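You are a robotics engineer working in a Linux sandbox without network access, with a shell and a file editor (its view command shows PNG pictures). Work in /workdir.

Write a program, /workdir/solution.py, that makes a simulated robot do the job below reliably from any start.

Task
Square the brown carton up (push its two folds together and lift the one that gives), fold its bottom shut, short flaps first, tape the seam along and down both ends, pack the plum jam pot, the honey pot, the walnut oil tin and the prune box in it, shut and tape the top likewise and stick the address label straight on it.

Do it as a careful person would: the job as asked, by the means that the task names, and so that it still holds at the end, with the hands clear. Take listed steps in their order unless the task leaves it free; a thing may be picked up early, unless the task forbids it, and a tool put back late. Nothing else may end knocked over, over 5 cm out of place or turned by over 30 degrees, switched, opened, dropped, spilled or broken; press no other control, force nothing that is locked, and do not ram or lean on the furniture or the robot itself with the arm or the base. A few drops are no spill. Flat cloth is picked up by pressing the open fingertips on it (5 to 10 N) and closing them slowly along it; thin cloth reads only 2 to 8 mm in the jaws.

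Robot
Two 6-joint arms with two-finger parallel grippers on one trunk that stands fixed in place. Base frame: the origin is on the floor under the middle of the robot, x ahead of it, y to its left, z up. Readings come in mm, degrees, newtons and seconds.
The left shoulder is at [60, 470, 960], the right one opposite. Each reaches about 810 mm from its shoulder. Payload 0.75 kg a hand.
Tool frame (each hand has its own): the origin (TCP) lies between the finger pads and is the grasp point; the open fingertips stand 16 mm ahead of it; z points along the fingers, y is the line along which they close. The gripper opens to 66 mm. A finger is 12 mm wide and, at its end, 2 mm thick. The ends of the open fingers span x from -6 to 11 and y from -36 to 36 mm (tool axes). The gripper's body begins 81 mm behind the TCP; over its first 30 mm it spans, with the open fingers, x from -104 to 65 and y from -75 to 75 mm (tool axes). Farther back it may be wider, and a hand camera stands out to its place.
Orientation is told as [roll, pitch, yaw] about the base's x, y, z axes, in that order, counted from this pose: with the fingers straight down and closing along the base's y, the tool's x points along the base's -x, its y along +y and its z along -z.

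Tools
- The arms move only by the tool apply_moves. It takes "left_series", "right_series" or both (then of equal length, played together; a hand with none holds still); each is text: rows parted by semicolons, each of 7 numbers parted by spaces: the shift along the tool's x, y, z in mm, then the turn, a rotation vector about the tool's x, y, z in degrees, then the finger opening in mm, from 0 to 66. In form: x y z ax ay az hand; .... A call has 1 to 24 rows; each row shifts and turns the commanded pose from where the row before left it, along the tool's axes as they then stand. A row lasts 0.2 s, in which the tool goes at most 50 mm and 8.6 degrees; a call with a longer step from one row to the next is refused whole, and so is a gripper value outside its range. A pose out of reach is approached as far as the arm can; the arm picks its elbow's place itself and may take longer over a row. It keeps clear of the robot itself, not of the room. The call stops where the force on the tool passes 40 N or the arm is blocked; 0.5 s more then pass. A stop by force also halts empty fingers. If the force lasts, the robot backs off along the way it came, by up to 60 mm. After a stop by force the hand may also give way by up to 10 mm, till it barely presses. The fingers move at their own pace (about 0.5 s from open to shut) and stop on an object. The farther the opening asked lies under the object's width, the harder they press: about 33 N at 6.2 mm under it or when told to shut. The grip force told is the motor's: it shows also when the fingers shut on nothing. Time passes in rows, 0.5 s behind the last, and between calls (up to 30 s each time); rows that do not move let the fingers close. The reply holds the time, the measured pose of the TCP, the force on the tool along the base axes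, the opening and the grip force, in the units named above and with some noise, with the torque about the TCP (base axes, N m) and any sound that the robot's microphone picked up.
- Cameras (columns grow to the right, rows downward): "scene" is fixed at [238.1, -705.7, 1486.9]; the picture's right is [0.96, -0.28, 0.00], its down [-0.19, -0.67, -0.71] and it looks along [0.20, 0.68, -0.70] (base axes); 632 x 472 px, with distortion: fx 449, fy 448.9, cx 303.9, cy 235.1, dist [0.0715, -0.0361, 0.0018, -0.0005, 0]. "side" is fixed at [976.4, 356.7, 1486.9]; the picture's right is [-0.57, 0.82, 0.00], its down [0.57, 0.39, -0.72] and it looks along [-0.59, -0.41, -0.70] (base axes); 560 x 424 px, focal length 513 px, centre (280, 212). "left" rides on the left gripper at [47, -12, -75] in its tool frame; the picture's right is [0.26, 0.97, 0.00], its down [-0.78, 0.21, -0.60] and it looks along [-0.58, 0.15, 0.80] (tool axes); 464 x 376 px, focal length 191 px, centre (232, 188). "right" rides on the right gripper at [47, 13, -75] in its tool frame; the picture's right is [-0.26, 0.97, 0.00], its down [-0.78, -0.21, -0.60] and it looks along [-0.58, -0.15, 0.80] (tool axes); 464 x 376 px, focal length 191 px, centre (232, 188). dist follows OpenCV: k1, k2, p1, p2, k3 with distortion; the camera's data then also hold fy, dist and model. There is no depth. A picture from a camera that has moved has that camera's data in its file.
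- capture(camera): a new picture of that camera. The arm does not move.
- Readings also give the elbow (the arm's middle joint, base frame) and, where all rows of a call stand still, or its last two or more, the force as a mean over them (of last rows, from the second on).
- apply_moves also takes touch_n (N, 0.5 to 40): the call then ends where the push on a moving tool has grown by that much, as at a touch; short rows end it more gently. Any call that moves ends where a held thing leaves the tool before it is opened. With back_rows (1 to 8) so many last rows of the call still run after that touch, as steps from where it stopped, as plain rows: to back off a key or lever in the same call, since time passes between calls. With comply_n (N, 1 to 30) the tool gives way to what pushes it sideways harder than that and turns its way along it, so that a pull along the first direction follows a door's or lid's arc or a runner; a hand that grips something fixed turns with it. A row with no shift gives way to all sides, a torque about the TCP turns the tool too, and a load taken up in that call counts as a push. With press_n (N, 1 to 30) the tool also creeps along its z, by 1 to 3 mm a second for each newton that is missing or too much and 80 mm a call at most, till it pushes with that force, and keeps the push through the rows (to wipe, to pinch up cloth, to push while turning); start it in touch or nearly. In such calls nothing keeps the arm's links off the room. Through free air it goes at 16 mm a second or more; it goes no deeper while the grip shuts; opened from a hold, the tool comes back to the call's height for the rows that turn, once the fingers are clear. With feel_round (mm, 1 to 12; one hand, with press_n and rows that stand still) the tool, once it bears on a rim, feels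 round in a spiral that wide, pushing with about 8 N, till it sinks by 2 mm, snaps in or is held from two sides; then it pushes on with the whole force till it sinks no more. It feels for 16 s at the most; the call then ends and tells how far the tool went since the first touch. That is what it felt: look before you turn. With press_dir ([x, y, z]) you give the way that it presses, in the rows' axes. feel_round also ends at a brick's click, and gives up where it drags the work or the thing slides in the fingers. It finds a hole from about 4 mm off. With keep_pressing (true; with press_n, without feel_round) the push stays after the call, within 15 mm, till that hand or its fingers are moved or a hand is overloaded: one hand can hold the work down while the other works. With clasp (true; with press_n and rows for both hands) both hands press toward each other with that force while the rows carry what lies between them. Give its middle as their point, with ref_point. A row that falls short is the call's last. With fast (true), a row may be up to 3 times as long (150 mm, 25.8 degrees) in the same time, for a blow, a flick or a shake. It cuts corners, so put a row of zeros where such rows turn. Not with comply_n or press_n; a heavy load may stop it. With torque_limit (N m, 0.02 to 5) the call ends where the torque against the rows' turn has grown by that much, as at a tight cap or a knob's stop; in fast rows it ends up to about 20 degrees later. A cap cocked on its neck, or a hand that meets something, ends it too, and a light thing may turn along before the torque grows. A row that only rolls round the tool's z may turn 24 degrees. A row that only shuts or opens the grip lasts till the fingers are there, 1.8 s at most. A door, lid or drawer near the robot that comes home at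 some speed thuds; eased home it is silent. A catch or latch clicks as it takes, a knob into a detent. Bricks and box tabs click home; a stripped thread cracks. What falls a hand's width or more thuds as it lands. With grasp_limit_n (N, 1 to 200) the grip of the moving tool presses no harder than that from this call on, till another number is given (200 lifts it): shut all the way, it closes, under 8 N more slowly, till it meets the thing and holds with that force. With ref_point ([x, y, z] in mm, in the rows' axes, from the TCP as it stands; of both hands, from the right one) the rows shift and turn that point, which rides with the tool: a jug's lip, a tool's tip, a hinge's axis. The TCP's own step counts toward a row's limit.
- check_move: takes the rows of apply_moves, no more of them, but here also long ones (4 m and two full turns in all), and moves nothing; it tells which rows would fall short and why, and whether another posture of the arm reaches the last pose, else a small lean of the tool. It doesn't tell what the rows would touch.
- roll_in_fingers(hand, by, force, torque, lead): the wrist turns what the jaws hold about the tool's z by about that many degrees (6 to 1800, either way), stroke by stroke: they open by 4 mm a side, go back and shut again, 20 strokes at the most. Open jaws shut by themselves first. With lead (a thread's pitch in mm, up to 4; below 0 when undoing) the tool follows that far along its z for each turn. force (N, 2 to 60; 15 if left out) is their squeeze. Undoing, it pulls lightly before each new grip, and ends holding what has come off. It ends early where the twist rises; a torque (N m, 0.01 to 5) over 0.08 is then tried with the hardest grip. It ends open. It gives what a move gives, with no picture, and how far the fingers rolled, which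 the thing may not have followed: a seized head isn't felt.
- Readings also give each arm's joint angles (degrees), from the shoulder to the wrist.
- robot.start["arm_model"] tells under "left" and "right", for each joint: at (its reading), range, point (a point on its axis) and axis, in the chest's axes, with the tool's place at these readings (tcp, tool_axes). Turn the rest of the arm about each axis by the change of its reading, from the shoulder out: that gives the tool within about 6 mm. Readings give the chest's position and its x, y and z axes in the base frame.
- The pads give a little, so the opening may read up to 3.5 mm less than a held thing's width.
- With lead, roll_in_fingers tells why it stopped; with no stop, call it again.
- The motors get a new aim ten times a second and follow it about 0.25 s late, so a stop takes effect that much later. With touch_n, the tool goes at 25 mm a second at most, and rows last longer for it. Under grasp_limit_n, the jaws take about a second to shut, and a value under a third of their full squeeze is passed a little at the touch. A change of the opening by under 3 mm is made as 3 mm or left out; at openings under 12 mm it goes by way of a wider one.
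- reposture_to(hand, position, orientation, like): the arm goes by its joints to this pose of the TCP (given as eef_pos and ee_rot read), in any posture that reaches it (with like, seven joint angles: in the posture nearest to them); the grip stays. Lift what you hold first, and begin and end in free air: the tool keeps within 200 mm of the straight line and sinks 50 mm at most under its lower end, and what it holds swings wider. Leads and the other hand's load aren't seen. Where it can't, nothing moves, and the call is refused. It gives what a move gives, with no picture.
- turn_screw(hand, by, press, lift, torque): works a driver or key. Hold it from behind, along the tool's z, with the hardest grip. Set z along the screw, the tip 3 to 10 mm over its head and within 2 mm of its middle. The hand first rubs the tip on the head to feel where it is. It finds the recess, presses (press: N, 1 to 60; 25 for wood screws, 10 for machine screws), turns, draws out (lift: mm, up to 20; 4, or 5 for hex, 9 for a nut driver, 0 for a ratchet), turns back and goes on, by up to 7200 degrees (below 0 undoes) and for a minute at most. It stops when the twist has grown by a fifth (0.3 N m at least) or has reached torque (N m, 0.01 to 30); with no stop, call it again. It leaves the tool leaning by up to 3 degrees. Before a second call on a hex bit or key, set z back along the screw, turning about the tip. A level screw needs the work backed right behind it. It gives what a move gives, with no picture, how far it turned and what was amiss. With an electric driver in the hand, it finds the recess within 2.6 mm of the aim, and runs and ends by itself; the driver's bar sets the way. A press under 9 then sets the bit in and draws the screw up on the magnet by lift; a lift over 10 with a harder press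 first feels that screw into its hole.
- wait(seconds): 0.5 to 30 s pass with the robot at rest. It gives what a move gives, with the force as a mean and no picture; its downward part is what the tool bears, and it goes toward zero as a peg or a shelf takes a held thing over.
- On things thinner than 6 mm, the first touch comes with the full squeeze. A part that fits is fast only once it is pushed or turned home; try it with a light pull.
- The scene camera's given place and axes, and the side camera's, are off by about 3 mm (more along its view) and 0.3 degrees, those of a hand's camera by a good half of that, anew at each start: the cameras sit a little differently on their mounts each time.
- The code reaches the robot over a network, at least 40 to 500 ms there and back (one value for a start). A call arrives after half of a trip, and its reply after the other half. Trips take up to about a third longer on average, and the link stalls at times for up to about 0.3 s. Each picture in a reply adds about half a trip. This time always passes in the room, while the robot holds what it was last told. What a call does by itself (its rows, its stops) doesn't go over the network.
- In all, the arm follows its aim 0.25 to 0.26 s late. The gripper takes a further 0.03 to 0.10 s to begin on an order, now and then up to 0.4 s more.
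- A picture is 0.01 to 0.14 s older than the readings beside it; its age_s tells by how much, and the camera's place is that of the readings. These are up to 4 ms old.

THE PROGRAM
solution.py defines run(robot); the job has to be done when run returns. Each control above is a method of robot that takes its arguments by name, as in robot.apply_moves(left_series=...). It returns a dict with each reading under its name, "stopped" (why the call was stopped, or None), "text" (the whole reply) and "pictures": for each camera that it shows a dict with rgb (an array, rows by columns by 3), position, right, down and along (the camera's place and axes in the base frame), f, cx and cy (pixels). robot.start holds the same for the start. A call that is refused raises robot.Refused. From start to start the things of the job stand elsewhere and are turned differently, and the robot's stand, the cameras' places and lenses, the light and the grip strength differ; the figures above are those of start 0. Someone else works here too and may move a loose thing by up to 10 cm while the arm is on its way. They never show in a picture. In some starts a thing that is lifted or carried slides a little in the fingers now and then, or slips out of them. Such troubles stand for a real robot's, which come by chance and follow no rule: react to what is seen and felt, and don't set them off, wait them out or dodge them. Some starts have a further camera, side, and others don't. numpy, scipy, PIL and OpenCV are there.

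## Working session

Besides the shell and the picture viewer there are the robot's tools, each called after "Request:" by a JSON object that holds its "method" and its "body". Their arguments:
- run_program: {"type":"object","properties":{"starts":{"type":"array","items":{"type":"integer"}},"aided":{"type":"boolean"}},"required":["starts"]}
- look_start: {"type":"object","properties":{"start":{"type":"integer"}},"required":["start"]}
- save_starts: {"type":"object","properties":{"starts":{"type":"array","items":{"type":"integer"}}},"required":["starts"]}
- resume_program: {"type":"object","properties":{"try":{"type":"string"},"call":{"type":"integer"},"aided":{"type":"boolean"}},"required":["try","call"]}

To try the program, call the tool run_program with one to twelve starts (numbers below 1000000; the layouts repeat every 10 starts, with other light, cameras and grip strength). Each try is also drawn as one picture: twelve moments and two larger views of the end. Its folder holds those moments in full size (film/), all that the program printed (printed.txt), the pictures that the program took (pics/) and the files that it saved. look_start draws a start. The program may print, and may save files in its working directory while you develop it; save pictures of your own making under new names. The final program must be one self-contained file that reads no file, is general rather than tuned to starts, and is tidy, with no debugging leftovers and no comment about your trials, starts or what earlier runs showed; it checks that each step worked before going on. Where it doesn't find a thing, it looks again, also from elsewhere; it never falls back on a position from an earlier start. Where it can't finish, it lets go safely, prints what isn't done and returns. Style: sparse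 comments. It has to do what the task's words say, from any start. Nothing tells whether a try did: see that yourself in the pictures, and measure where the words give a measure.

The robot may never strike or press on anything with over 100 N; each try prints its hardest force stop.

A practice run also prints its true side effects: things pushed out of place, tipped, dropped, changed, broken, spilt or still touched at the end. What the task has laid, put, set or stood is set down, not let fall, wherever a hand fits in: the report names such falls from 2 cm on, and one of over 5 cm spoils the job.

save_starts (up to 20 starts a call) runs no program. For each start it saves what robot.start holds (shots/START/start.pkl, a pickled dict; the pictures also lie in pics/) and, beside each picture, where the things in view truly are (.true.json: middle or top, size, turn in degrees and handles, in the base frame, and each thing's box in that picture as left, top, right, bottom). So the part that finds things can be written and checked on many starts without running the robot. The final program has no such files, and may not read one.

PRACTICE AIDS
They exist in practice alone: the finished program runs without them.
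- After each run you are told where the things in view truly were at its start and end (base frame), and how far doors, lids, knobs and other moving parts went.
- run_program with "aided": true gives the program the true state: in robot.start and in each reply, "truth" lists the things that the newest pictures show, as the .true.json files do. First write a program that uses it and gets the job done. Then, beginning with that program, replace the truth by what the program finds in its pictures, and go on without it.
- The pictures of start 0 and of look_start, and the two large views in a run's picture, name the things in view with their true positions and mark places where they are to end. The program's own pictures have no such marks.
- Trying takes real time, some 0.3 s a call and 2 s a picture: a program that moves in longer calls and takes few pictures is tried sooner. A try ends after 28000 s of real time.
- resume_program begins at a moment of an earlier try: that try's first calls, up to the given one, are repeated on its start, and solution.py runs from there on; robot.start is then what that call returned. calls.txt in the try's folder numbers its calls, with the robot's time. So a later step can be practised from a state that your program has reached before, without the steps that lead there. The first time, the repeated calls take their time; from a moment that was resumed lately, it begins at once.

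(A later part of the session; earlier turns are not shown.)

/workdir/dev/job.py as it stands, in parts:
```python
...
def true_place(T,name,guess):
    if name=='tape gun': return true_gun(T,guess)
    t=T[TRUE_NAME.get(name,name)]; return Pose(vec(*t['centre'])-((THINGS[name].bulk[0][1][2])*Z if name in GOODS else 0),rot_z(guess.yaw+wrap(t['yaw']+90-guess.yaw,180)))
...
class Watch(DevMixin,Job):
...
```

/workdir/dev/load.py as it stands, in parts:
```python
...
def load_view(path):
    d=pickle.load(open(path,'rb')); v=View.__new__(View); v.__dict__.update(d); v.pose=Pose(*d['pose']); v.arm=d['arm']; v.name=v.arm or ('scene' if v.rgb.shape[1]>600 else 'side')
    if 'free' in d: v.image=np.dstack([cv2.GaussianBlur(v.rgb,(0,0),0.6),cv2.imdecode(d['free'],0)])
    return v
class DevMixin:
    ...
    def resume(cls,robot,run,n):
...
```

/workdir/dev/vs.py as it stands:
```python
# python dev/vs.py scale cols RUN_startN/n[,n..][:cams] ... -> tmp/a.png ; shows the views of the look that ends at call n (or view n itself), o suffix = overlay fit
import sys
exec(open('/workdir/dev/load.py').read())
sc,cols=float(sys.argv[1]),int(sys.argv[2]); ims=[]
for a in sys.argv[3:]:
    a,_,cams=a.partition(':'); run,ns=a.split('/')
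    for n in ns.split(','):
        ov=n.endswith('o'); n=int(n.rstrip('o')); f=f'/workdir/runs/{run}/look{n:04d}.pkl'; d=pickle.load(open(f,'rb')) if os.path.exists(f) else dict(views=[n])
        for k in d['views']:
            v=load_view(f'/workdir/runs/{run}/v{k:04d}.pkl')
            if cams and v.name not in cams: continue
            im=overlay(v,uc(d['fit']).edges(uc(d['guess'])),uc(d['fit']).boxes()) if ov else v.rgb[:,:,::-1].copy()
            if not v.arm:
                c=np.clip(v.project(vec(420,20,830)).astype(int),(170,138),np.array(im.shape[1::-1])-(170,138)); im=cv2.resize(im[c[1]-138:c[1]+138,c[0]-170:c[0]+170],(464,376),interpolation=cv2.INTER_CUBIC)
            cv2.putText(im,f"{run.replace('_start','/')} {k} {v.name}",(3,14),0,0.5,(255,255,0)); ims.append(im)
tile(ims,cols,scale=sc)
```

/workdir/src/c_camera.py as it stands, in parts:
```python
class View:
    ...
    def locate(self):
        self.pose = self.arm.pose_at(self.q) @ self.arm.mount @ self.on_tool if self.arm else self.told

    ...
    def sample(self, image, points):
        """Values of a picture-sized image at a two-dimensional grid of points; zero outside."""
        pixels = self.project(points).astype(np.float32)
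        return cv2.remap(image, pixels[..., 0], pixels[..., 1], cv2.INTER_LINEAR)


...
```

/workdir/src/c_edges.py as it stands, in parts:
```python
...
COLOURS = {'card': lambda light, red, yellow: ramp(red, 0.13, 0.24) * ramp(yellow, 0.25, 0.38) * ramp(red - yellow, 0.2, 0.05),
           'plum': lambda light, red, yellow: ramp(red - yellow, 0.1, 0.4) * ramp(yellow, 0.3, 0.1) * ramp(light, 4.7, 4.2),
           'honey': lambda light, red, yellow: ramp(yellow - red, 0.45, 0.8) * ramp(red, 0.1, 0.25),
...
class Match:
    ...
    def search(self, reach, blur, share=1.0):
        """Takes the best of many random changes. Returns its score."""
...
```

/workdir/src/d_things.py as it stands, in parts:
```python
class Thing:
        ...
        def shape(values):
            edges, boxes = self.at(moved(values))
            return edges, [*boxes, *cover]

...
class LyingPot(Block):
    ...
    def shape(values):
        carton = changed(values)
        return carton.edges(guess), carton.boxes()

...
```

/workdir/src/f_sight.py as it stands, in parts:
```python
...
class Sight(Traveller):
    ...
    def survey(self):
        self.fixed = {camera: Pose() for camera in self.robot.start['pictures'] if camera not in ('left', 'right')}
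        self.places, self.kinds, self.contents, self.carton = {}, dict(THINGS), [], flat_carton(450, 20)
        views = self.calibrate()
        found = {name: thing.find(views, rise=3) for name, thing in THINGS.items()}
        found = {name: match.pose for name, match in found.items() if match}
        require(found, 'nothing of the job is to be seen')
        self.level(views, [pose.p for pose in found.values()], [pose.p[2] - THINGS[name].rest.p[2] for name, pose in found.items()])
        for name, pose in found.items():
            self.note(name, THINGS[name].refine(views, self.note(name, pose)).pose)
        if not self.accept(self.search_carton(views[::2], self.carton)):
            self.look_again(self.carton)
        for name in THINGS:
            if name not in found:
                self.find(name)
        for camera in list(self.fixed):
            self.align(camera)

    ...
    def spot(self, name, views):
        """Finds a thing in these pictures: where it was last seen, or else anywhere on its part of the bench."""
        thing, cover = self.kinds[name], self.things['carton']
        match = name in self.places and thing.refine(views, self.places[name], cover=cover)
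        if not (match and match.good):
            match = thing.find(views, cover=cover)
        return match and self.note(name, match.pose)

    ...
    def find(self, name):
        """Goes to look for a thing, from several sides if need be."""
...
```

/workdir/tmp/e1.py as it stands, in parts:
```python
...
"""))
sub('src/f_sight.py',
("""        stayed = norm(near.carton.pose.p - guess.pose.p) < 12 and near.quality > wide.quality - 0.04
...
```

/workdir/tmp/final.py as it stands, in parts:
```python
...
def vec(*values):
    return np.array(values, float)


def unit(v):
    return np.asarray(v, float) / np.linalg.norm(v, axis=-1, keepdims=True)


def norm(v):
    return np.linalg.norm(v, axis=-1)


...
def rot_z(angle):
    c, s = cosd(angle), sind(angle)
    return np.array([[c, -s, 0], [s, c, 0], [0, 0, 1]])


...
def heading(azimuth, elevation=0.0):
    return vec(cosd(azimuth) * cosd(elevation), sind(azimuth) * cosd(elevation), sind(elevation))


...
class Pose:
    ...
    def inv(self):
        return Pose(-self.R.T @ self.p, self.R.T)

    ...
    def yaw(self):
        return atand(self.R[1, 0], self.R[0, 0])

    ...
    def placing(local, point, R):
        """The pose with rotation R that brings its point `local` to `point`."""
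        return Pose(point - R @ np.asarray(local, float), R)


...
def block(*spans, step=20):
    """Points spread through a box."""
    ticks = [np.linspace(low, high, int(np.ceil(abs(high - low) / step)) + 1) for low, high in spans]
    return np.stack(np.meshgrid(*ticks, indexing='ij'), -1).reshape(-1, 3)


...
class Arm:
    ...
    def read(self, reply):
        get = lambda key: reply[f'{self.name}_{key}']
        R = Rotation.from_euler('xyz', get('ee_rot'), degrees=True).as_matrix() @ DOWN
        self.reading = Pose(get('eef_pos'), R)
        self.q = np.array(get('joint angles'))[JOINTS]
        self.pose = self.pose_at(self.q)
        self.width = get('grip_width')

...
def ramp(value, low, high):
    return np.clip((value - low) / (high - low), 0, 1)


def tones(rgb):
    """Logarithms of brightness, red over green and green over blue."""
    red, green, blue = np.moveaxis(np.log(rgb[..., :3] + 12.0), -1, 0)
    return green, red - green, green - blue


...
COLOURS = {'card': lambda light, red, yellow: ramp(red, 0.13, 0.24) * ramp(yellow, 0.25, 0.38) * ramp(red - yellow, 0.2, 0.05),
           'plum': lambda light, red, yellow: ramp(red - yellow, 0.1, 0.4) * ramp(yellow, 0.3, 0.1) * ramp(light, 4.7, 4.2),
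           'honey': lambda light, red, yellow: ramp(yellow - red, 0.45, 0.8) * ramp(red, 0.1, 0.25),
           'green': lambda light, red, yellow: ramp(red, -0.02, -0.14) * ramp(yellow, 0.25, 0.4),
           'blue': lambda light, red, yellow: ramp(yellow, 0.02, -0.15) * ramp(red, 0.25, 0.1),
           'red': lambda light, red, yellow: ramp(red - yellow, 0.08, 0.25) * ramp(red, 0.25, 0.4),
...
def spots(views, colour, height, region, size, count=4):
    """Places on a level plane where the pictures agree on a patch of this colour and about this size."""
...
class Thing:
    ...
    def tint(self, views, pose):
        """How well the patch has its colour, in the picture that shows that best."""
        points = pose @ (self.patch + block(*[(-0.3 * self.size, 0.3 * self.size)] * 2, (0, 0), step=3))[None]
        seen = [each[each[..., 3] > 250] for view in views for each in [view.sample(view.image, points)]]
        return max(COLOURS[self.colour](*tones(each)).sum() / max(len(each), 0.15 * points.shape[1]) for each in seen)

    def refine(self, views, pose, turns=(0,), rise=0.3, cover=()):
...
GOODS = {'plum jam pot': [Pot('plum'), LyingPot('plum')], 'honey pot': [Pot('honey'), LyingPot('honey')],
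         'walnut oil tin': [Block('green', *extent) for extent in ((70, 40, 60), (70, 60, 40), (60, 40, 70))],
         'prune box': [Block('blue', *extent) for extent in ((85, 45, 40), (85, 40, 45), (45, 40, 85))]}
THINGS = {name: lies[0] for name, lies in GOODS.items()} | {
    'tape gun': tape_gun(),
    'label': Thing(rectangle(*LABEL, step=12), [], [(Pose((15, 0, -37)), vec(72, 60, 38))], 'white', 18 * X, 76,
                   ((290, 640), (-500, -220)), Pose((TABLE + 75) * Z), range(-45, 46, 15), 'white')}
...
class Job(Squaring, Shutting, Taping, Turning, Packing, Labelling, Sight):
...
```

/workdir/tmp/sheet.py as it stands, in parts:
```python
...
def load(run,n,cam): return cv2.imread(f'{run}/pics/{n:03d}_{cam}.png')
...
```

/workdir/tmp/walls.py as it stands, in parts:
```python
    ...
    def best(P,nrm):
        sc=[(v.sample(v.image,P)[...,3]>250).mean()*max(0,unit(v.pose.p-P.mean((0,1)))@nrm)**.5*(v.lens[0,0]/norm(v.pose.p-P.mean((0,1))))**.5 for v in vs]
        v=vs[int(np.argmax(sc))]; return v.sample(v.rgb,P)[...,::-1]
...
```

```bash
cd /workdir && head -16 runs/094_start312/dev.txt | cut -c1-200; sed -n '1,/def carton_match/p' src/d_things.py; python dev/vs.py 1.0 3 094_start312/553,574,11,17,23,29
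```

```text
cameras ['scene', 'side'] blind True
align scene [-6.8  3.2 -1. ]
gauge [7.  1.5 0.1] cpu15
   carton err[0.0, -0.3, 0.2] yaw0.0 tilt0 sh0.0  worst1 p[480.1 -38.5 746.3] az90.1 up[1.0, 0.0, -0.0] sh2 
   plum jam pot [638.5 254.2 740. ] 0 err[68.2, -1.6, 0.0] yaw0.0
   honey pot [381.6 350.3 740. ] 0 err[-1.5, -0.0, 0.0] yaw0.0
   walnut oil tin [466.2 243.7 740. ] 75 err[-0.2, 1.2, 0.0] yaw-0.3
   prune box [561.2 374.  740. ] 134 err[0.2, 4.2, 0.0] yaw0.3
   tape gun [636.1  73.3 769. ] 90 err[2.8, 0.4, 0.0] yaw-0.1
   label [ 417.6 -340.4  815. ] 0 err[-0.2, -1.8, 0.0] yaw-0.0
MARK 0 find the things real212 cpu16 68
   grip69 approach:110 l w0.0
L73 hold_flat:50 q0.67 n81 err[0.8, -0.8, 0.1] yaw-0.0 tilt0 sh0.0  worst1 
      p[480.1 -38.5 746.3] az90.1 up[1.0, 0.0, -0.0] sh2 
L81 hold_flat:58 q0.72 n79 err[0.5, -1.2, 0.1] yaw-0.1 tilt0 sh0.0  worst2 
      p[482.  -40.5 746.3] az90.1 up[1.0, 0.0, -0.0] sh2 
class Thing:
    """A rigid thing: its edges, the boxes that hide them, its bulk, and the coloured patch on top by which it is found."""

    def __init__(self, edges, boxes, bulk, colour, patch, size, region, rest, turns, border='any'):
        self.edges, self.boxes, self.bulk, self.colour, self.patch, self.size = edges, boxes, bulk, colour, patch, size
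        self.region, self.rest, self.turns, self.border = region, rest, turns, border

    def at(self, pose):
        return placed(pose, self.edges), [(pose @ frame, half) for frame, half in self.boxes]

    def tint(self, views, pose):
        """How well the patch has its colour, in the picture that shows that best."""
        points = pose @ (self.patch + block(*[(-0.3 * self.size, 0.3 * self.size)] * 2, (0, 0), step=3))[None]
        seen = [each[each[..., 3] > 250] for view in views for each in [view.sample(view.image, points)]]
        return max(COLOURS[self.colour](*tones(each)).sum() / max(len(each), 0.15 * points.shape[1]) for each in seen)

    def refine(self, views, pose, turns=(0,), rise=0.3, cover=()):
        moved = lambda values: pose.turned(values[2] * Z, pose @ self.patch) + vec(*values[:2], values[3])

        def shape(values):
            edges, boxes = self.at(moved(values))
            return edges, [*boxes, *cover]

        spread = (6, 6, 8 if len(self.turns) > 1 else 0.1, rise)
        match = Match(views, shape, spread, self.border).fit([(0, 0, turn) for turn in turns])
        match.pose, match.thing = moved(match.values), self
        match.good = match.quality > 0.55 and match.doubt[:2].max() < 1.4 and self.tint(views, match.pose) > 0.3
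        return match

    def find(self, views, rise=0.3, cover=()):
        """The match at the first patch of the right colour that has the thing's shape."""
        for spot in spots(views, self.colour, (self.rest @ self.patch)[2], self.region, self.size):
            match = self.refine(views, Pose.placing(self.patch, spot, self.rest.R), self.turns, rise, cover)
            if match.good:
                return match
        return None


class Block(Thing):
    """A thing to be packed, in one of the ways in which it can lie. The fingers close along its y."""

    def __init__(self, colour, *extent):
        length, self.width, height = extent
        self.grip_height = height - 6
        edges, boxes = cuboid(vec(length - 1, self.width - 1, height), height / 2 * Z)
        super().__init__(edges, boxes, boxes, colour, height * Z, min(length, self.width), ((280, 680), (-120, 500)),
                         Pose(TABLE * Z), range(0, 180, 20))


class Pot(Block):
    def __init__(self, colour):
        super().__init__(colour, 52, 52, 62)
        self.edges, self.boxes = np.vstack([circle(25, self.patch - Z, 16), circle(18.7, self.patch, 12)]), []
        self.size, self.turns = 37, [0]


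class LyingPot(Block):
    """Its lid points along x."""

    def __init__(self, colour):
        super().__init__(colour, 62, 52, 52)
        self.grip_height, self.patch, self.size, self.turns = 32, vec(8, 0, 50), 26, range(0, 360, 20)
        axis = Pose(26 * Z, rot_y(90))
        self.edges = placed(axis, np.vstack([circle(radius, along * Z, 16) for along, radius in ((31, 25), (21, 25), (31, 18.7))]))
        self.boxes = [(axis @ Pose(R=rot_z(turn)), vec(23, 10, 31)) for turn in range(0, 180, 45)]


def tape_gun():
    """Its origin is the middle of the roller; x points to the handle, y to the roll, z down when it lies."""
    hub = vec(104.5, 58.7, -25.5)
    handle, boxes = cuboid(vec(131, 15.5, 28.5), vec(228, 32.6, 0))
    far_rim = circle(54, hub + 49.7 * Z, 36)
    edges = np.vstack([circle(37.5, hub, 36), circle(54, hub, 36), far_rim[far_rim[:, 0, 0] > 130], circle(12.3, hub * Z, 8), handle])
    roll = [(Pose(hub * (1, 1, 0), rot_z(turn)), vec(47, 25, 24)) for turn in (0, 60, 120)]
    return Thing(edges, boxes + roll, [(Pose((140, 50, 0)), vec(154, 63, 29))], 'red', hub, 70,
                 ((540, 840), (60, 320)), Pose((0, 0, TABLE + 29), axes(-Z, x=Y)), range(-45, 46, 15))


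GOODS = {'plum jam pot': [Pot('plum'), LyingPot('plum')], 'honey pot': [Pot('honey'), LyingPot('honey')],
         'walnut oil tin': [Block('green', *extent) for extent in ((70, 40, 60), (70, 60, 40), (60, 40, 70))],
         'prune box': [Block('blue', *extent) for extent in ((85, 45, 40), (85, 40, 45), (45, 40, 85))]}
THINGS = {name: lies[0] for name, lies in GOODS.items()} | {
    'tape gun': tape_gun(),
    'label': Thing(rectangle(*LABEL, step=12), [], [(Pose((15, 0, -37)), vec(72, 60, 38))], 'white', 18 * X, 76,
                   ((290, 640), (-500, -220)), Pose((TABLE + 75) * Z), range(-45, 46, 15), 'white')}


def identify(lies, views, cover):
    """The match of whichever way of lying fits these pictures best."""
    best = lambda matches: max((match for match in matches if match and match.good), key=lambda match: match.score, default=None)
    rough = best(lie.find(views, 4, cover) for lie in lies)
    return rough and best(lie.refine(views, rough.pose, lie.turns, 4, cover) for lie in lies)


def carton_match(views, guess, spread, starts=None):
```

View /workdir/tmp/a.png

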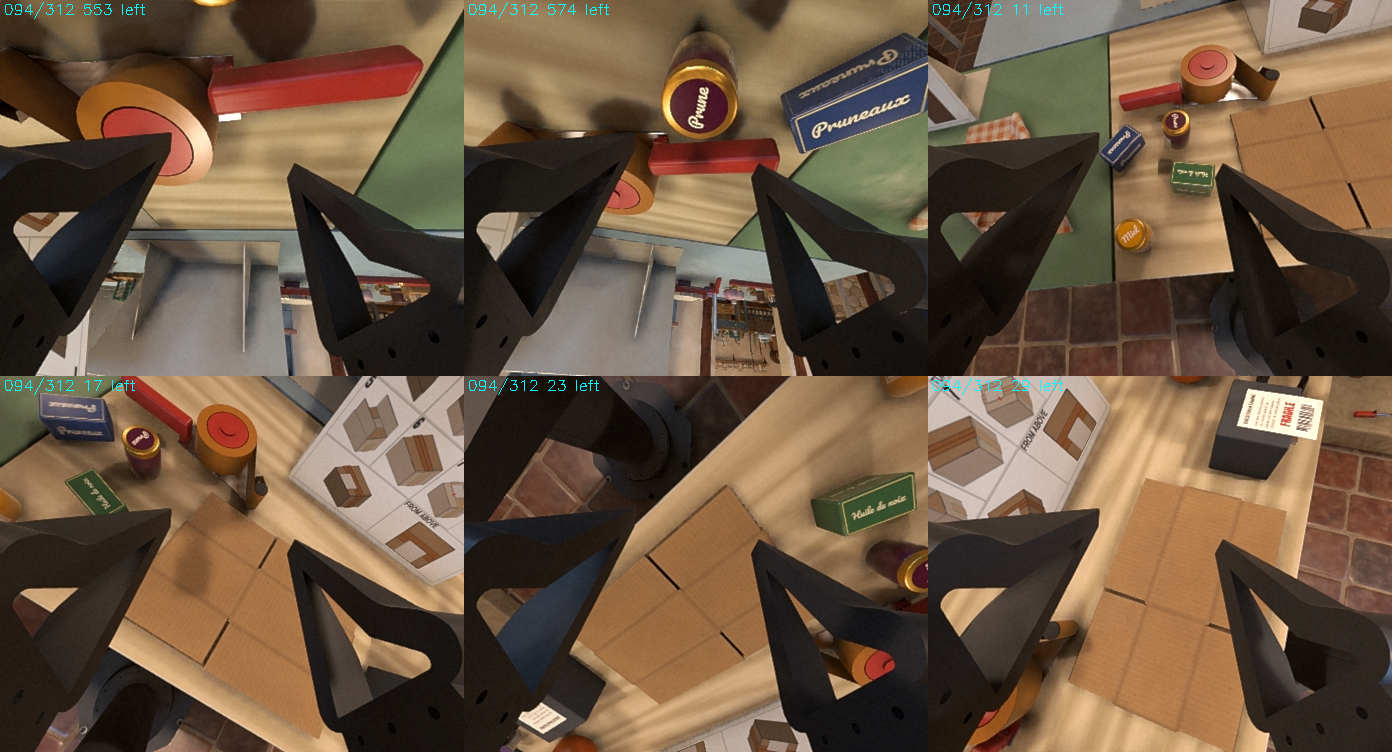

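```bash
cd /workdir && sed -n '/^class View/,/^class Calibration/p' src/c_camera.py | head -70; cat > tmp/surv.py <<'E'
exec(open('/workdir/dev/load.py').read())
import re
def survey_of(run):
    st=sorted(_g.glob(f'/workdir/runs/{run}/state_*.pkl'),key=lambda f:int(f.split('_')[-1][:-4]))[0]; n=int(st.split('_')[-1][:-4])
    b=Watch.resume(None,run,n); vs=[]
    for p in sorted(_g.glob(f'/workdir/runs/{run}/v*.pkl')):
        if int(p[-8:-4])>n: break
        v=load_view(p)
        if not v.arm: continue
        v.arm={'left':b.left,'right':b.right}[v.arm]; v.on_tool=Pose(*v.on_tool); v.locate(); vs.append(v)
    return b,vs[:20]
RUNS=[f.split('/')[-2] for f in sorted(_g.glob('/workdir/runs/09[0134]_start*/arms.pkl'))]
def truth_of(b,name): return b.gauge@true_place(b.known,name,b.gauge.inv@b.places[name])
E
cat > tmp/col.py <<'E'
exec(open('/workdir/tmp/surv.py').read())
def samp(vs,pts):
    o=[]
    for v in vs:
        s=v.sample(v.image,pts[None])[0]; s=s[s[:,3]>250]
        if len(s)>0.7*len(pts) and abs(unit(v.pose.p-pts[0])[2])>0.6: o.append(np.median(np.array(tones(s)),1))
    return np.array(o)
for run in RUNS:
    b,vs=survey_of(run)
    if not b.known: continue
    P=samp(vs,truth_of(b,'plum jam pot')@(62*Z+block((-11,11),(-11,11),(0,0),step=3)))
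    H=samp(vs,b.places['tape gun']@block((175,280),(28,38),(-14,-14),step=4))
    f=lambda A:'n%2d light %.2f red %.2f yel %5.2f [%5.2f %5.2f] r+y %.2f [%.2f %.2f]'%(len(A),*np.median(A,0),*np.percentile(A[:,2],(15,85)),np.median(A[:,1]+A[:,2]),*np.percentile(A[:,1]+A[:,2],(15,85))) if len(A) else '-'
    print(run[:3],run[9:].ljust(3),'PLUM',f(P),'| HANDLE',f(H))
E
python tmp/col.py
```

```text
class View:
    """A picture with its lens and place. The place of a hand's picture follows the arm's calibration."""

    def __init__(self, picture, arm=None):
        self.rgb, self.arm = np.ascontiguousarray(picture['rgb'][:, :, :3], np.uint8), arm
        self.lens = np.array([[picture['f'], 0, picture['cx']], [0, picture.get('fy', picture['f']), picture['cy']], [0, 0, 1]])
        self.dist = np.array(picture.get('dist', np.zeros(5)), float)
        self.told = Pose(picture['position'], axes(picture['along'], x=picture['right']))
        if arm:
            self.q, self.on_tool = arm.q.copy(), arm.reading.inv @ self.told
        self.locate()

    def locate(self):
        self.pose = self.arm.pose_at(self.q) @ self.arm.mount @ self.on_tool if self.arm else self.told

    def project(self, points):
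        """Pixels of points; those behind the camera or far off its axis land outside the picture."""
        local = self.pose.inv @ points
        depth = local[..., 2]
        seen = depth > (0.3 if self.arm else 0.6) * norm(local)
        x, y = (local[..., k] / np.where(seen, depth, 1) for k in (0, 1))
        if self.dist.any():
            k1, k2, p1, p2, k3 = self.dist
            r2 = x * x + y * y
            gain = 1 + r2 * (k1 + r2 * (k2 + r2 * k3))
            x, y = x * gain + 2 * p1 * x * y + p2 * (r2 + 2 * x * x), y * gain + p1 * (r2 + 2 * y * y) + 2 * p2 * x * y
        pixels = np.stack([x, y], -1) * self.lens.diagonal()[:2] + self.lens[:2, 2]
        return np.where(seen[..., None], pixels, -1000.0)

    def blot_out(self, bodies):
        """Marks the pixels that these convex clouds of points cover as not to be used."""
        free = np.full(self.rgb.shape[:2], 255, np.uint8)
        for points in bodies:
            local = self.pose.inv @ points
            if local[:, 2].max() > 10:
                pixels = local[:, :2] / np.maximum(local[:, 2:], 5) * self.lens[0, 0] + self.lens[:2, 2]
                cv2.fillConvexPoly(free, cv2.convexHull(pixels.astype(np.int32)), 0)
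        self.image = np.dstack([cv2.GaussianBlur(self.rgb, (0, 0), 0.6), cv2.erode(free, np.ones((7, 7)))])

    def sample(self, image, points):
        """Values of a picture-sized image at a two-dimensional grid of points; zero outside."""
        pixels = self.project(points).astype(np.float32)
        return cv2.remap(image, pixels[..., 0], pixels[..., 1], cv2.INTER_LINEAR)


def finger_mask(views):
    """The pixels of a hand's camera that its own open fingers leave free."""
    dark = np.percentile([view.rgb.max(2) for view in views], 80, axis=0)
    dark = dark < 0.5 * np.percentile(dark, 80)
    return 1 - cv2.dilate(dark.astype(np.uint8), np.ones((7, 7)))


def features(view, free):
    """SIFT features of the picture as if it looked straight down: rays (camera axes), descriptors, angles."""
    focal, half = 240, 400
    down = lambda u, v: np.stack([(half - v) / focal, (half - u) / focal, -np.ones_like(u, float)], -1)
    points = view.pose.p + down(*np.meshgrid(np.arange(2 * half), np.arange(2 * half)))
    grey = (255 * (cv2.cvtColor(view.rgb, cv2.COLOR_RGB2GRAY) / 255) ** 0.7).astype(np.uint8)
    mask = cv2.erode(view.sample(free, points), np.ones((7, 7)))
    left, top, width, height = cv2.boundingRect(mask)
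    used = np.s_[top:top + height + 1, left:left + width + 1]
    keys, words = cv2.SIFT_create(1500, contrastThreshold=0.012).detectAndCompute(view.sample(grey, points[used]), mask[used])
    if len(keys) < 2:
        return np.zeros((2, 3)) + Z, np.zeros((2, 128), np.float32), np.zeros(2)
    rays = unit(down(*((np.array([key.pt for key in keys]) + (left, top)).T - 0.25)))
    return rays @ view.pose.R, np.sqrt(words / words.sum(1, keepdims=True)), np.array([key.angle for key in keys], np.float32)


def match_views(views, found):
    """Index pairs of views and the rays of the features that they share."""
090 61  PLUM n 3 light 3.56 red 0.79 yel -0.20 [-0.31 -0.18] r+y 0.57 [0.53 0.60] | HANDLE n 3 light 4.34 red 0.91 yel  0.23 [ 0.21  0.25] r+y 1.14 [0.97 1.17]
090 63  PLUM n 5 light 3.71 red 0.72 yel -0.10 [-0.35 -0.03] r+y 0.64 [0.56 0.66] | HANDLE n 3 light 4.17 red 0.97 yel  0.21 [ 0.17  0.25] r+y 1.17 [1.06 1.26]
090 64  PLUM n 6 light 3.72 red 0.72 yel -0.07 [-0.18  0.01] r+y 0.65 [0.58 0.71] | HANDLE n 3 light 4.25 red 0.96 yel  0.22 [ 0.20  0.23] r+y 1.18 [1.04 1.21]
090 65  PLUM n 5 light 3.53 red 0.92 yel -0.03 [-0.29  0.12] r+y 0.71 [0.63 0.80] | HANDLE n 3 light 4.26 red 0.91 yel  0.26 [ 0.25  0.27] r+y 1.15 [1.14 1.23]
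090 67  PLUM n 5 light 3.69 red 0.72 yel -0.09 [-0.25  0.01] r+y 0.62 [0.55 0.65] | HANDLE n 3 light 4.15 red 0.99 yel  0.22 [ 0.18  0.25] r+y 1.21 [0.97 1.24]
090 68  PLUM n 5 light 3.91 red 0.70 yel -0.06 [-0.17  0.02] r+y 0.61 [0.58 0.64] | HANDLE n 3 light 4.26 red 0.95 yel  0.20 [ 0.18  0.25] r+y 1.17 [1.03 1.21]
090 69  PLUM n 4 light 3.83 red 0.71 yel -0.07 [-0.23 -0.01] r+y 0.63 [0.56 0.67] | HANDLE n 3 light 4.43 red 0.94 yel  0.23 [ 0.19  0.26] r+y 1.17 [1.01 1.24]
090 70  PLUM n 8 light 3.84 red 0.63 yel -0.03 [-0.24  0.05] r+y 0.62 [0.54 0.66] | HANDLE n 4 light 4.16 red 0.96 yel  0.24 [ 0.22  0.26] r+y 1.21 [1.15 1.27]
090 72  PLUM n 5 light 4.06 red 0.54 yel  0.05 [-0.06  0.10] r+y 0.60 [0.54 0.65] | HANDLE n 3 light 4.23 red 0.98 yel  0.21 [ 0.21  0.23] r+y 1.19 [1.04 1.24]
090 73  PLUM n 5 light 3.56 red 0.80 yel -0.11 [-0.32 -0.06] r+y 0.61 [0.59 0.67] | HANDLE n 3 light 4.23 red 0.91 yel  0.20 [ 0.20  0.22] r+y 1.11 [1.02 1.18]
090 75  PLUM n 6 light 3.61 red 0.85 yel -0.11 [-0.27  0.07] r+y 0.70 [0.69 0.78] | HANDLE n 3 light 4.28 red 0.94 yel  0.25 [ 0.21  0.26] r+y 1.19 [1.02 1.27]
090 77  PLUM n 5 light 3.69 red 0.82 yel -0.02 [-0.24 -0.01] r+y 0.70 [0.67 0.75] | HANDLE n 3 light 4.28 red 0.91 yel  0.25 [ 0.20  0.28] r+y 1.20 [0.99 1.24]
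091 100 PLUM n 6 light 3.85 red 0.64 yel -0.07 [-0.26  0.01] r+y 0.61 [0.52 0.65] | HANDLE n 4 light 4.10 red 1.02 yel  0.20 [ 0.19  0.22] r+y 1.22 [1.17 1.29]
091 101 PLUM n 3 light 3.58 red 0.86 yel -0.21 [-0.31 -0.20] r+y 0.58 [0.55 0.63] | HANDLE n 3 light 4.38 red 0.94 yel  0.21 [ 0.19  0.21] r+y 1.14 [1.12 1.21]
091 102 PLUM n 5 light 3.93 red 0.64 yel -0.07 [-0.17  0.08] r+y 0.57 [0.49 0.61] | HANDLE n 3 light 4.19 red 0.96 yel  0.20 [ 0.20  0.23] r+y 1.17 [1.16 1.28]
091 103 PLUM n 5 light 3.69 red 0.71 yel -0.14 [-0.37 -0.08] r+y 0.58 [0.55 0.60] | HANDLE n 3 light 4.17 red 0.92 yel  0.16 [ 0.16  0.18] r+y 1.08 [0.96 1.14]
091 104 PLUM n 6 light 3.90 red 0.72 yel -0.07 [-0.22  0.06] r+y 0.60 [0.58 0.67] | HANDLE n 3 light 4.36 red 0.93 yel  0.24 [ 0.21  0.26] r+y 1.18 [1.06 1.24]
091 105 PLUM n 6 light 3.68 red 0.88 yel -0.15 [-0.35  0.05] r+y 0.68 [0.63 0.75] | HANDLE n 3 light 4.16 red 0.95 yel  0.23 [ 0.22  0.25] r+y 1.19 [1.16 1.26]
091 106 PLUM n 6 light 3.70 red 0.67 yel -0.11 [-0.20 -0.07] r+y 0.53 [0.43 0.59] | HANDLE n 4 light 4.23 red 0.94 yel  0.18 [ 0.15  0.18] r+y 1.12 [0.99 1.15]
091 107 PLUM n 5 light 3.76 red 0.69 yel -0.05 [-0.24  0.03] r+y 0.64 [0.62 0.65] | HANDLE n 3 light 4.25 red 0.91 yel  0.21 [ 0.19  0.22] r+y 1.12 [0.96 1.16]
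091 108 PLUM n 5 light 3.58 red 0.83 yel -0.10 [-0.31 -0.07] r+y 0.72 [0.63 0.73] | HANDLE n 3 light 4.25 red 0.94 yel  0.20 [ 0.20  0.22] r+y 1.14 [1.13 1.18]
091 109 PLUM n 3 light 3.53 red 0.78 yel -0.14 [-0.30 -0.08] r+y 0.61 [0.60 0.63] | HANDLE n 3 light 4.26 red 0.92 yel  0.21 [ 0.20  0.22] r+y 1.12 [1.09 1.19]
091 110 PLUM n 7 light 3.83 red 0.70 yel -0.09 [-0.26  0.01] r+y 0.62 [0.54 0.67] | HANDLE n 4 light 4.23 red 0.98 yel  0.22 [ 0.20  0.24] r+y 1.20 [1.07 1.27]
091 118 PLUM n 5 light 3.95 red 0.64 yel  0.04 [-0.02  0.11] r+y 0.67 [0.62 0.71] | HANDLE n 3 light 4.36 red 0.86 yel  0.26 [ 0.25  0.27] r+y 1.14 [0.99 1.20]
093 300 PLUM n 6 light 4.09 red 0.58 yel  0.01 [-0.07  0.08] r+y 0.59 [0.54 0.65] | HANDLE n 4 light 4.36 red 0.93 yel  0.24 [ 0.21  0.26] r+y 1.18 [1.04 1.27]
093 301 PLUM n 3 light 3.56 red 0.83 yel -0.19 [-0.27 -0.14] r+y 0.61 [0.60 0.67] | HANDLE n 2 light 4.31 red 0.91 yel  0.23 [ 0.22  0.24] r+y 1.14 [1.12 1.16]
093 302 PLUM n 6 light 4.22 red 0.50 yel  0.06 [-0.07  0.10] r+y 0.59 [0.47 0.62] | HANDLE n 3 light 4.28 red 0.94 yel  0.20 [ 0.19  0.22] r+y 1.14 [1.11 1.25]
093 303 PLUM n 5 light 3.85 red 0.74 yel -0.11 [-0.25 -0.03] r+y 0.67 [0.63 0.71] | HANDLE n 3 light 4.39 red 0.92 yel  0.24 [ 0.21  0.25] r+y 1.17 [0.97 1.19]
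093 304 PLUM n 6 light 3.71 red 0.76 yel -0.09 [-0.17  0.01] r+y 0.64 [0.58 0.70] | HANDLE n 3 light 4.15 red 0.97 yel  0.23 [ 0.20  0.25] r+y 1.20 [1.04 1.27]
093 305 PLUM n 5 light 3.61 red 0.80 yel -0.05 [-0.31 -0.05] r+y 0.66 [0.64 0.73] | HANDLE n 3 light 4.17 red 0.98 yel  0.24 [ 0.21  0.25] r+y 1.22 [1.00 1.25]
093 306 PLUM n 6 light 3.75 red 0.60 yel -0.05 [-0.14  0.02] r+y 0.57 [0.49 0.61] | HANDLE n 4 light 4.04 red 0.92 yel  0.22 [ 0.20  0.23] r+y 1.14 [1.06 1.20]
093 307 PLUM n 5 light 3.78 red 0.63 yel -0.06 [-0.24  0.02] r+y 0.58 [0.56 0.69] | HANDLE n 3 light 4.26 red 0.84 yel  0.20 [ 0.20  0.22] r+y 1.06 [0.96 1.10]
093 308 PLUM n 5 light 3.87 red 0.83 yel -0.22 [-0.24 -0.09] r+y 0.59 [0.55 0.62] | HANDLE n 3 light 4.38 red 0.94 yel  0.17 [ 0.15  0.19] r+y 1.12 [0.99 1.15]
093 309 PLUM n 3 light 3.61 red 0.82 yel -0.23 [-0.33 -0.18] r+y 0.59 [0.58 0.60] | HANDLE n 3 light 4.32 red 0.93 yel  0.18 [ 0.16  0.18] r+y 1.11 [0.96 1.13]
093 310 PLUM n 6 light 4.14 red 0.64 yel -0.01 [-0.15  0.07] r+y 0.58 [0.52 0.66] | HANDLE n 4 light 4.52 red 0.87 yel  0.25 [ 0.23  0.26] r+y 1.12 [0.98 1.15]
093 317 PLUM n 5 light 3.83 red 0.76 yel -0.09 [-0.22 -0.01] r+y 0.64 [0.62 0.68] | HANDLE n 3 light 4.32 red 0.96 yel  0.21 [ 0.20  0.22] r+y 1.17 [1.00 1.19]
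094 303 PLUM n 5 light 3.83 red 0.74 yel -0.06 [-0.24 -0.03] r+y 0.67 [0.64 0.70] | HANDLE n 3 light 4.37 red 0.94 yel  0.24 [ 0.21  0.24] r+y 1.19 [0.96 1.20]
094 308 PLUM n 5 light 3.87 red 0.82 yel -0.21 [-0.25 -0.07] r+y 0.58 [0.54 0.61] | HANDLE n 3 light 4.42 red 0.91 yel  0.17 [ 0.15  0.19] r+y 1.10 [0.98 1.11]
094 311 PLUM n 3 light 3.58 red 0.81 yel -0.18 [-0.24 -0.16] r+y 0.58 [0.57 0.64] | HANDLE n 3 light 4.30 red 0.95 yel  0.21 [ 0.19  0.23] r+y 1.17 [1.13 1.21]
094 312 PLUM n 5 light 4.08 red 0.56 yel  0.03 [-0.19  0.09] r+y 0.56 [0.49 0.62] | HANDLE n 3 light 4.11 red 0.97 yel  0.19 [ 0.18  0.21] r+y 1.15 [1.07 1.27]
094 314 PLUM n 6 light 3.81 red 0.72 yel -0.03 [-0.18  0.12] r+y 0.66 [0.64 0.70] | HANDLE n 3 light 4.23 red 1.01 yel  0.26 [ 0.22  0.29] r+y 1.27 [1.10 1.34]
094 315 PLUM n 5 light 3.71 red 0.81 yel -0.16 [-0.34  0.03] r+y 0.62 [0.55 0.65] | HANDLE n 3 light 4.34 red 0.92 yel  0.19 [ 0.13  0.20] r+y 1.11 [0.76 1.16]
094 318 PLUM n 5 light 3.69 red 0.80 yel -0.11 [-0.17 -0.02] r+y 0.68 [0.63 0.70] | HANDLE n 3 light 4.29 red 0.98 yel  0.21 [ 0.21  0.25] r+y 1.19 [1.11 1.22]
094 319 PLUM n 4 light 3.69 red 0.71 yel -0.11 [-0.26  0.04] r+y 0.59 [0.52 0.65] | HANDLE n 3 light 4.17 red 0.96 yel  0.23 [ 0.18  0.24] r+y 1.19 [0.97 1.23]
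094 320 PLUM n 8 light 3.74 red 0.60 yel -0.12 [-0.22  0.01] r+y 0.51 [0.41 0.52] | HANDLE n 4 light 4.24 red 0.85 yel  0.16 [ 0.13  0.18] r+y 1.01 [0.86 1.06]
094 326 PLUM n 6 light 3.74 red 0.73 yel -0.00 [-0.07  0.04] r+y 0.68 [0.57 0.78] | HANDLE n 4 light 4.36 red 0.90 yel  0.26 [ 0.23  0.27] r+y 1.16 [0.96 1.23]
094 327 PLUM n 5 light 3.58 red 0.77 yel -0.15 [-0.29 -0.04] r+y 0.61 [0.61 0.63] | HANDLE n 3 light 4.14 red 0.99 yel  0.18 [ 0.17  0.21] r+y 1.17 [1.02 1.22]
094 329 PLUM n 4 light 3.54 red 0.87 yel -0.18 [-0.27 -0.03] r+y 0.69 [0.68 0.77] | HANDLE n 3 light 4.20 red 0.97 yel  0.23 [ 0.21  0.23] r+y 1.20 [0.98 1.22]
```

```bash
cd /workdir && nproc && cat > tmp/cands.py <<'E'
exec(open('/workdir/tmp/surv.py').read())
from multiprocessing import Pool
cv2.setNumThreads(1)
OLD=COLOURS['plum']; NEW=lambda l,r,y:OLD(l,r,y)*ramp(r+y,1.0,0.8)
def one(run):
    b,vs=survey_of(run); o=[]
    for name,thing in THINGS.items():
        t=truth_of(b,name) if name!='tape gun' else b.places[name]
        for tag,c in (('old',OLD),('new',NEW)) if 'plum' in name else (('',NEW),):
            COLOURS['plum']=c
            for k,spot in enumerate(spots(vs,thing.colour,(thing.rest@thing.patch)[2],thing.region,thing.size)):
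                m=thing.refine(vs,Pose.placing(thing.patch,spot,thing.rest.R),thing.turns,3)
                o.append((run,name+tag,k,norm((m.pose.p-t.p)[:2]),m.quality,m.score,thing.tint(vs,m.pose),m.good))
    return o
if __name__=='__main__':
    with Pool(os.cpu_count()) as p: R=sum(p.map(one,RUNS),[])
    pickle.dump(R,open('/workdir/tmp/cands.pkl','wb'))
    for name in dict.fromkeys(r[1] for r in R):
        T=[r for r in R if r[1]==name and r[3]<12 and r[7]]; F=[r for r in R if r[1]==name and r[3]>=12]
        print(name,'| found in',len({r[0] for r in T}),'of',len(RUNS),'| first-spot',len({r[0] for r in T if r[2]==0}),'| true q min %.2f tint min %.2f'%(min(r[4] for r in T),min(r[6] for r in T)),'| false n',len(F),'q max %.2f'%max([r[4] for r in F],default=0),'| false good',[(r[0][9:],r[2],round(r[3]),round(r[4],2),round(r[6],2)) for r in F if r[7]])
E
time OMP_NUM_THREADS=1 OPENBLAS_NUM_THREADS=1 python tmp/cands.py
```

```text
2
plum jam potold | found in 48 of 48 | first-spot 45 | true q min 0.75 tint min 0.64 | false n 130 q max 0.64 | false good [('61', 2, 302, np.float64(0.57), np.float64(0.61)), ('63', 3, 296, np.float64(0.58), np.float64(0.46)), ('64', 1, 221, np.float64(0.55), np.float64(0.81)), ('64', 2, 218, np.float64(0.57), np.float64(0.82)), ('68', 3, 33, np.float64(0.57), np.float64(0.36)), ('70', 1, 183, np.float64(0.55), np.float64(0.82)), ('72', 3, 152, np.float64(0.59), np.float64(0.32)), ('73', 3, 295, np.float64(0.57), np.float64(0.31)), ('101', 3, 394, np.float64(0.6), np.float64(0.36)), ('106', 3, 288, np.float64(0.56), np.float64(0.5)), ('108', 2, 289, np.float64(0.59), np.float64(0.76)), ('109', 2, 373, np.float64(0.57), np.float64(0.32)), ('110', 1, 186, np.float64(0.55), np.float64(0.89)), ('301', 1, 307, np.float64(0.62), np.float64(0.62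)), ('302', 1, 76, np.float64(0.62), np.float64(0.76)), ('302', 3, 149, np.float64(0.57), np.float64(0.36)), ('304', 1, 220, np.float64(0.56), np.float64(0.71)), ('304', 2, 216, np.float64(0.55), np.float64(0.73)), ('304', 3, 290, np.float64(0.61), np.float64(0.4)), ('305', 2, 228, np.float64(0.57), np.float64(0.77)), ('309', 3, 372, np.float64(0.56), np.float64(0.4)), ('317', 1, 278, np.float64(0.56), np.float64(0.79)), ('317', 2, 307, np.float64(0.56), np.float64(0.63)), ('311', 3, 394, np.float64(0.58), np.float64(0.38)), ('312', 1, 73, np.float64(0.56), np.float64(0.76)), ('312', 3, 151, np.float64(0.58), np.float64(0.44)), ('327', 3, 306, np.float64(0.55), np.float64(0.34))]
plum jam potnew | found in 48 of 48 | first-spot 48 | true q min 0.75 tint min 0.64 | false n 61 q max 0.71 | false good [('63', 2, 94, np.float64(0.63), np.float64(0.33)), ('68', 3, 33, np.float64(0.57), np.float64(0.36)), ('70', 1, 189, np.float64(0.55), np.float64(0.34)), ('312', 1, 90, np.float64(0.61), np.float64(0.31)), ('315', 2, 238, np.float64(0.57), np.float64(0.58)), ('327', 1, 193, np.float64(0.56), np.float64(0.35))]
honey pot | found in 48 of 48 | first-spot 48 | true q min 0.76 tint min 0.45 | false n 1 q max 0.85 | false good []
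walnut oil tin | found in 48 of 48 | first-spot 48 | true q min 0.72 tint min 0.69 | false n 114 q max 0.59 | false good [('303', 2, 208, np.float64(0.56), np.float64(0.46)), ('309', 2, 222, np.float64(0.58), np.float64(0.46))]
prune box | found in 46 of 48 | first-spot 43 | true q min 0.72 tint min 0.66 | false n 28 q max 0.58 | false good [('61', 0, 30, np.float64(0.58), np.float64(0.58)), ('73', 0, 27, np.float64(0.58), np.float64(0.78)), ('101', 0, 30, np.float64(0.57), np.float64(0.71)), ('311', 0, 31, np.float64(0.56), np.float64(0.74))]
tape gun | found in 48 of 48 | first-spot 48 | true q min 0.80 tint min 1.00 | false n 49 q max 0.52 | false good []
label | found in 48 of 48 | first-spot 48 | true q min 0.75 tint min 0.96 | false n 66 q max 0.47 | false good []
real	2m49.725s
user	5m1.499s
sys	0m1.115s
```

```bash
cd /workdir && python - <<'E'
import sys
sys.path.insert(0,'dev'); from sub import sub
sub('src/c_edges.py',
("ramp(yellow, 0.3, 0.1) * ramp(light, 4.7, 4.2),","ramp(yellow, 0.3, 0.1) * ramp(red + yellow, 1, 0.8),"))
E
grep -hE "^   (plum|honey|walnut|prune|tape gun|label)" runs/09[0134]_start*/dev.txt | python -c "
import sys,re,numpy as np
for l in sys.stdin:
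    m=re.search(r'err\[(.*?)\] yaw(\S+)',l)
    if m and (np.hypot(*map(float,m[1].split(',')[:2]))>7 or abs(float(m[2]))>4): print(l.rstrip())"
cat > tmp/close.py <<'E'
exec(open('/workdir/tmp/surv.py').read())
from multiprocessing import Pool
cv2.setNumThreads(1)
def spots_of(run):
    for m in re.finditer(r'^S(\d+) (\S+):\d+ (.+?) \[(.*?)\] (-?\d+) err\[(.*?)\] yaw(\S+)',open(f'/workdir/runs/{run}/dev.txt').read(),re.M):
        n,fn,name=int(m[1]),m[2],m[3]; p=vec(*map(float,m[4].split())); th=THINGS[name]
        if abs(p[2]-th.rest.p[2])>1: continue
        yield n,fn,name,Pose(p,rot_z(float(m[5])-Pose(R=th.rest.R).yaw)@th.rest.R),norm(vec(*map(float,m[6].split(',')))[:2])
def one(run):
    o=[]; rng=np.random.default_rng(1)
    for n,fn,name,P,err in spots_of(run):
        v=load_view(f'/workdir/runs/{run}/v{n:04d}.pkl'); th=THINGS[name]
        m=th.refine([v],P+vec(2,-2,0)); o.append((run,n,fn,name,'at',err,m.quality,th.tint([v],m.pose),m.doubt[:2].max(),m.support))
        if name in GOODS and err<6:
            for k in range(6):
                m=th.refine([v],P+rng.uniform(25,100)*heading(rng.uniform(0,360))); o.append((run,n,fn,name,'off',norm(m.pose.p-P.p),m.quality,th.tint([v],m.pose),m.doubt[:2].max(),m.support))
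    return o
if __name__=='__main__':
    with Pool(2) as p: R=sum(p.map(one,RUNS),[])
    pickle.dump(R,open('/workdir/tmp/close.pkl','wb'))
    for name in THINGS:
        for fn in sorted({r[2] for r in R if r[3]==name}):
            T=[r for r in R if r[2:5]==(fn,name,'at') and r[5]<8]
            if T: print(name,fn,len(T),'true q',np.round(sorted(r[6] for r in T)[:5],2).tolist(),'median %.2f'%np.median([r[6] for r in T]),'tint',np.round(sorted(r[7] for r in T)[:3],2).tolist())
        F=[r for r in R if r[3]==name and r[5]>=8]
        print('    off',len(F),'passing:',[(r[0][9:],r[1],r[4],round(r[5]),*np.round(r[6:8],2).tolist()) for r in F if r[6]>0.55 and r[7]>0.3 and r[8]<1.4 and (r[4]=='off' or name in GOODS)])
E
time OMP_NUM_THREADS=1 OPENBLAS_NUM_THREADS=1 python tmp/close.py
```

```text
   prune box [544.9 340.7 740. ] 116 err[-5.7, -28.6, 0.0] yaw89.9
   plum jam pot [638.7 246.5 740. ] 0 err[69.9, -10.3, 0.0] yaw0.0
   prune box [544.9 341.4 740. ] 116 err[-6.1, -28.4, 0.0] yaw89.3
   plum jam pot [638.5 254.2 740. ] 0 err[68.2, -1.6, 0.0] yaw0.0
plum jam pot close_in 47 true q [0.67, 0.81, 0.81, 0.81, 0.81] median 0.82 tint [0.54, 0.58, 0.58]
    off 285 passing: [('304', 542, 'at', 245, 0.59, 0.33)]
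honey pot close_in 47 true q [0.63, 0.63, 0.8, 0.81, 0.81] median 0.82 tint [0.26, 0.47, 0.48]
    off 282 passing: []
walnut oil tin close_in 46 true q [0.45, 0.45, 0.71, 0.71, 0.72] median 0.76 tint [0.39, 0.62, 0.69]
    off 276 passing: [('110', 608, 'off', 23, 0.6, 0.63)]
prune box close_in 47 true q [0.67, 0.71, 0.75, 0.75, 0.76] median 0.78 tint [0.56, 0.57, 0.62]
    off 282 passing: []
tape gun close_in 96 true q [0.8, 0.8, 0.8, 0.8, 0.8] median 0.84 tint [0.97, 0.99, 1.0]
tape gun find 94 true q [0.79, 0.79, 0.8, 0.8, 0.81] median 0.84 tint [0.46, 0.64, 0.64]
tape gun return_gun 89 true q [0.8, 0.8, 0.81, 0.81, 0.81] median 0.84 tint [0.33, 0.39, 0.99]
    off 4 passing: []
label close_in 41 true q [0.66, 0.67, 0.67, 0.67, 0.67] median 0.72 tint [0.7, 0.92, 0.92]
label find 41 true q [0.68, 0.68, 0.71, 0.71, 0.72] median 0.75 tint [0.85, 0.95, 0.95]
    off 0 passing: []
real	0m21.921s
user	0m30.096s
sys	0m0.845s
```

```bash
cd /workdir && python - <<'E'
import sys
sys.path.insert(0,'dev'); from sub import sub
sub('src/d_things.py',
('''class Thing:
''','''def best_of(matches, measure='quality'):
    return max((match for match in matches if match and match.good), key=lambda match: getattr(match, measure), default=None)


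class Thing:
'''),
('''self.tint(views, match.pose) > 0.3
''','''self.tint(views, match.pose) > 0.3
        match.clear = match.good and match.quality > 0.68
'''),
('''        """The match at the first patch of the right colour that has the thing's shape."""
        for spot in spots(views, self.colour, (self.rest @ self.patch)[2], self.region, self.size):
            match = self.refine(views, Pose.placing(self.patch, spot, self.rest.R), self.turns, rise, cover)
            if match.good:
                return match
        return None
''','''        """The first clear match at or beside a patch of the right colour, or else the best one at such a patch."""
        patches, matches = spots(views, self.colour, (self.rest @ self.patch)[2], self.region, self.size), []
        for spot in patches + [patch + 20 * shift for patch in patches[:2] for shift in (X, Y, -X, -Y)]:
            matches.append(self.refine(views, Pose.placing(self.patch, spot, self.rest.R), self.turns, rise, cover))
            if matches[-1].clear:
                return matches[-1]
        return best_of(matches[:len(patches)])
'''),
('''    best = lambda matches: max((match for match in matches if match and match.good), key=lambda match: match.score, default=None)
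    rough = best(lie.find(views, 4, cover) for lie in lies)
    return rough and best(lie.refine(views, rough.pose, lie.turns, 4, cover) for lie in lies)
''','''    rough = best_of([lie.find(views, 4, cover) for lie in lies], 'score')
    return rough and best_of([lie.refine(views, rough.pose, lie.turns, 4, cover) for lie in lies], 'score')
'''))
sub('src/f_sight.py',
("for name, match in found.items() if match}","for name, match in found.items() if match and match.clear}"),
('''        if not (match and match.good):
            match = thing.find(views, cover=cover)
''','''        if not (match and match.clear):
            match = best_of([match, thing.find(views, cover=cover)])
'''))
E
grep -n "return \[grid" src/c_edges.py
cat > tmp/cands2.py <<'E'
exec(open('/workdir/tmp/close.py').read().split('def one')[0])
def one(run):
    b,vs=survey_of(run); o=[]; rng=np.random.default_rng(2)
    for name,thing in THINGS.items():
        t=truth_of(b,name) if name!='tape gun' else b.places[name]
        m=thing.find(vs,rise=3); o.append((run,'survey',name,0,m and norm((m.pose.p-t.p)[:2]),m and m.quality))
    for n,fn,name,P,err in spots_of(run):
        if name=='tape gun' and fn!='find': continue
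        v=load_view(f'/workdir/runs/{run}/v{n:04d}.pkl'); b.things['carton']=[]
        for k in range(4):
            b.places[name]=P+(rng.uniform(25,100) if k else 2)*heading(rng.uniform(0,360)); b.kinds=dict(THINGS)
            p=Job.spot(b,name,[v]); o.append((run,'moved' if k else 'there',name,n,p and norm((p.p-P.p)[:2]),err))
    return o
if __name__=='__main__':
    with Pool(2) as p: R=sum(p.map(one,RUNS),[])
    for kind in ('survey','there','moved'):
        for name in THINGS:
            A=[r for r in R if r[1:3]==(kind,name)]; sh=lambda B:[(r[0][9:],r[3],r[4] and round(r[4]),r[5] and round(float(r[5]),2)) for r in B][:8]
            print(kind,name,len(A),'none',sh([r for r in A if r[4] is None]),'wrong',sh([r for r in A if r[4] and r[4]>8]),'unclear' if kind=='survey' else '',sh([r for r in A if kind=='survey' and r[5] and r[5]<0.68]) or '')
E
time OMP_NUM_THREADS=1 OPENBLAS_NUM_THREADS=1 python tmp/cands2.py
```

```text
170:    return [grid[i, j] for i, j in sorted(peaks, key=lambda peak: -score[tuple(peak)])[:count]]
survey plum jam pot 48 none [] wrong [] unclear 
survey honey pot 48 none [] wrong [] unclear 
survey walnut oil tin 48 none [] wrong [] unclear 
survey prune box 48 none [] wrong [] unclear 
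survey tape gun 48 none [] wrong [] unclear 
survey label 48 none [] wrong [] unclear 
there plum jam pot 50 none [('312', 553, None, 64.45)] wrong []  
there honey pot 47 none [] wrong []  
there walnut oil tin 46 none [] wrong [('70', 597, 14, 0.14), ('70', 620, 13, 1.2)]  
there prune box 47 none [] wrong []  
there tape gun 96 none [] wrong [('312', 802, 43, 38.47)]  
there label 82 none [] wrong []  
moved plum jam pot 150 none [('312', 553, None, 64.45), ('312', 553, None, 64.45), ('312', 553, None, 64.45)] wrong [('304', 538, 208, 207.83), ('304', 538, 208, 207.83), ('304', 538, 208, 207.83)]  
moved honey pot 141 none [] wrong []  
moved walnut oil tin 138 none [] wrong [('70', 597, 14, 0.14), ('70', 597, 14, 0.14), ('70', 597, 14, 0.14), ('70', 620, 13, 1.2), ('70', 620, 13, 1.2), ('70', 620, 13, 1.2)]  
moved prune box 141 none [('72', 675, None, 1.04), ('72', 675, None, 1.04), ('72', 675, None, 1.04)] wrong []  
moved tape gun 288 none [] wrong [('312', 802, 43, 38.47), ('312', 802, 43, 38.47), ('312', 802, 44, 38.47)]  
moved label 246 none [] wrong []  
real	2m38.369s
user	4m45.250s
sys	0m1.310s
```

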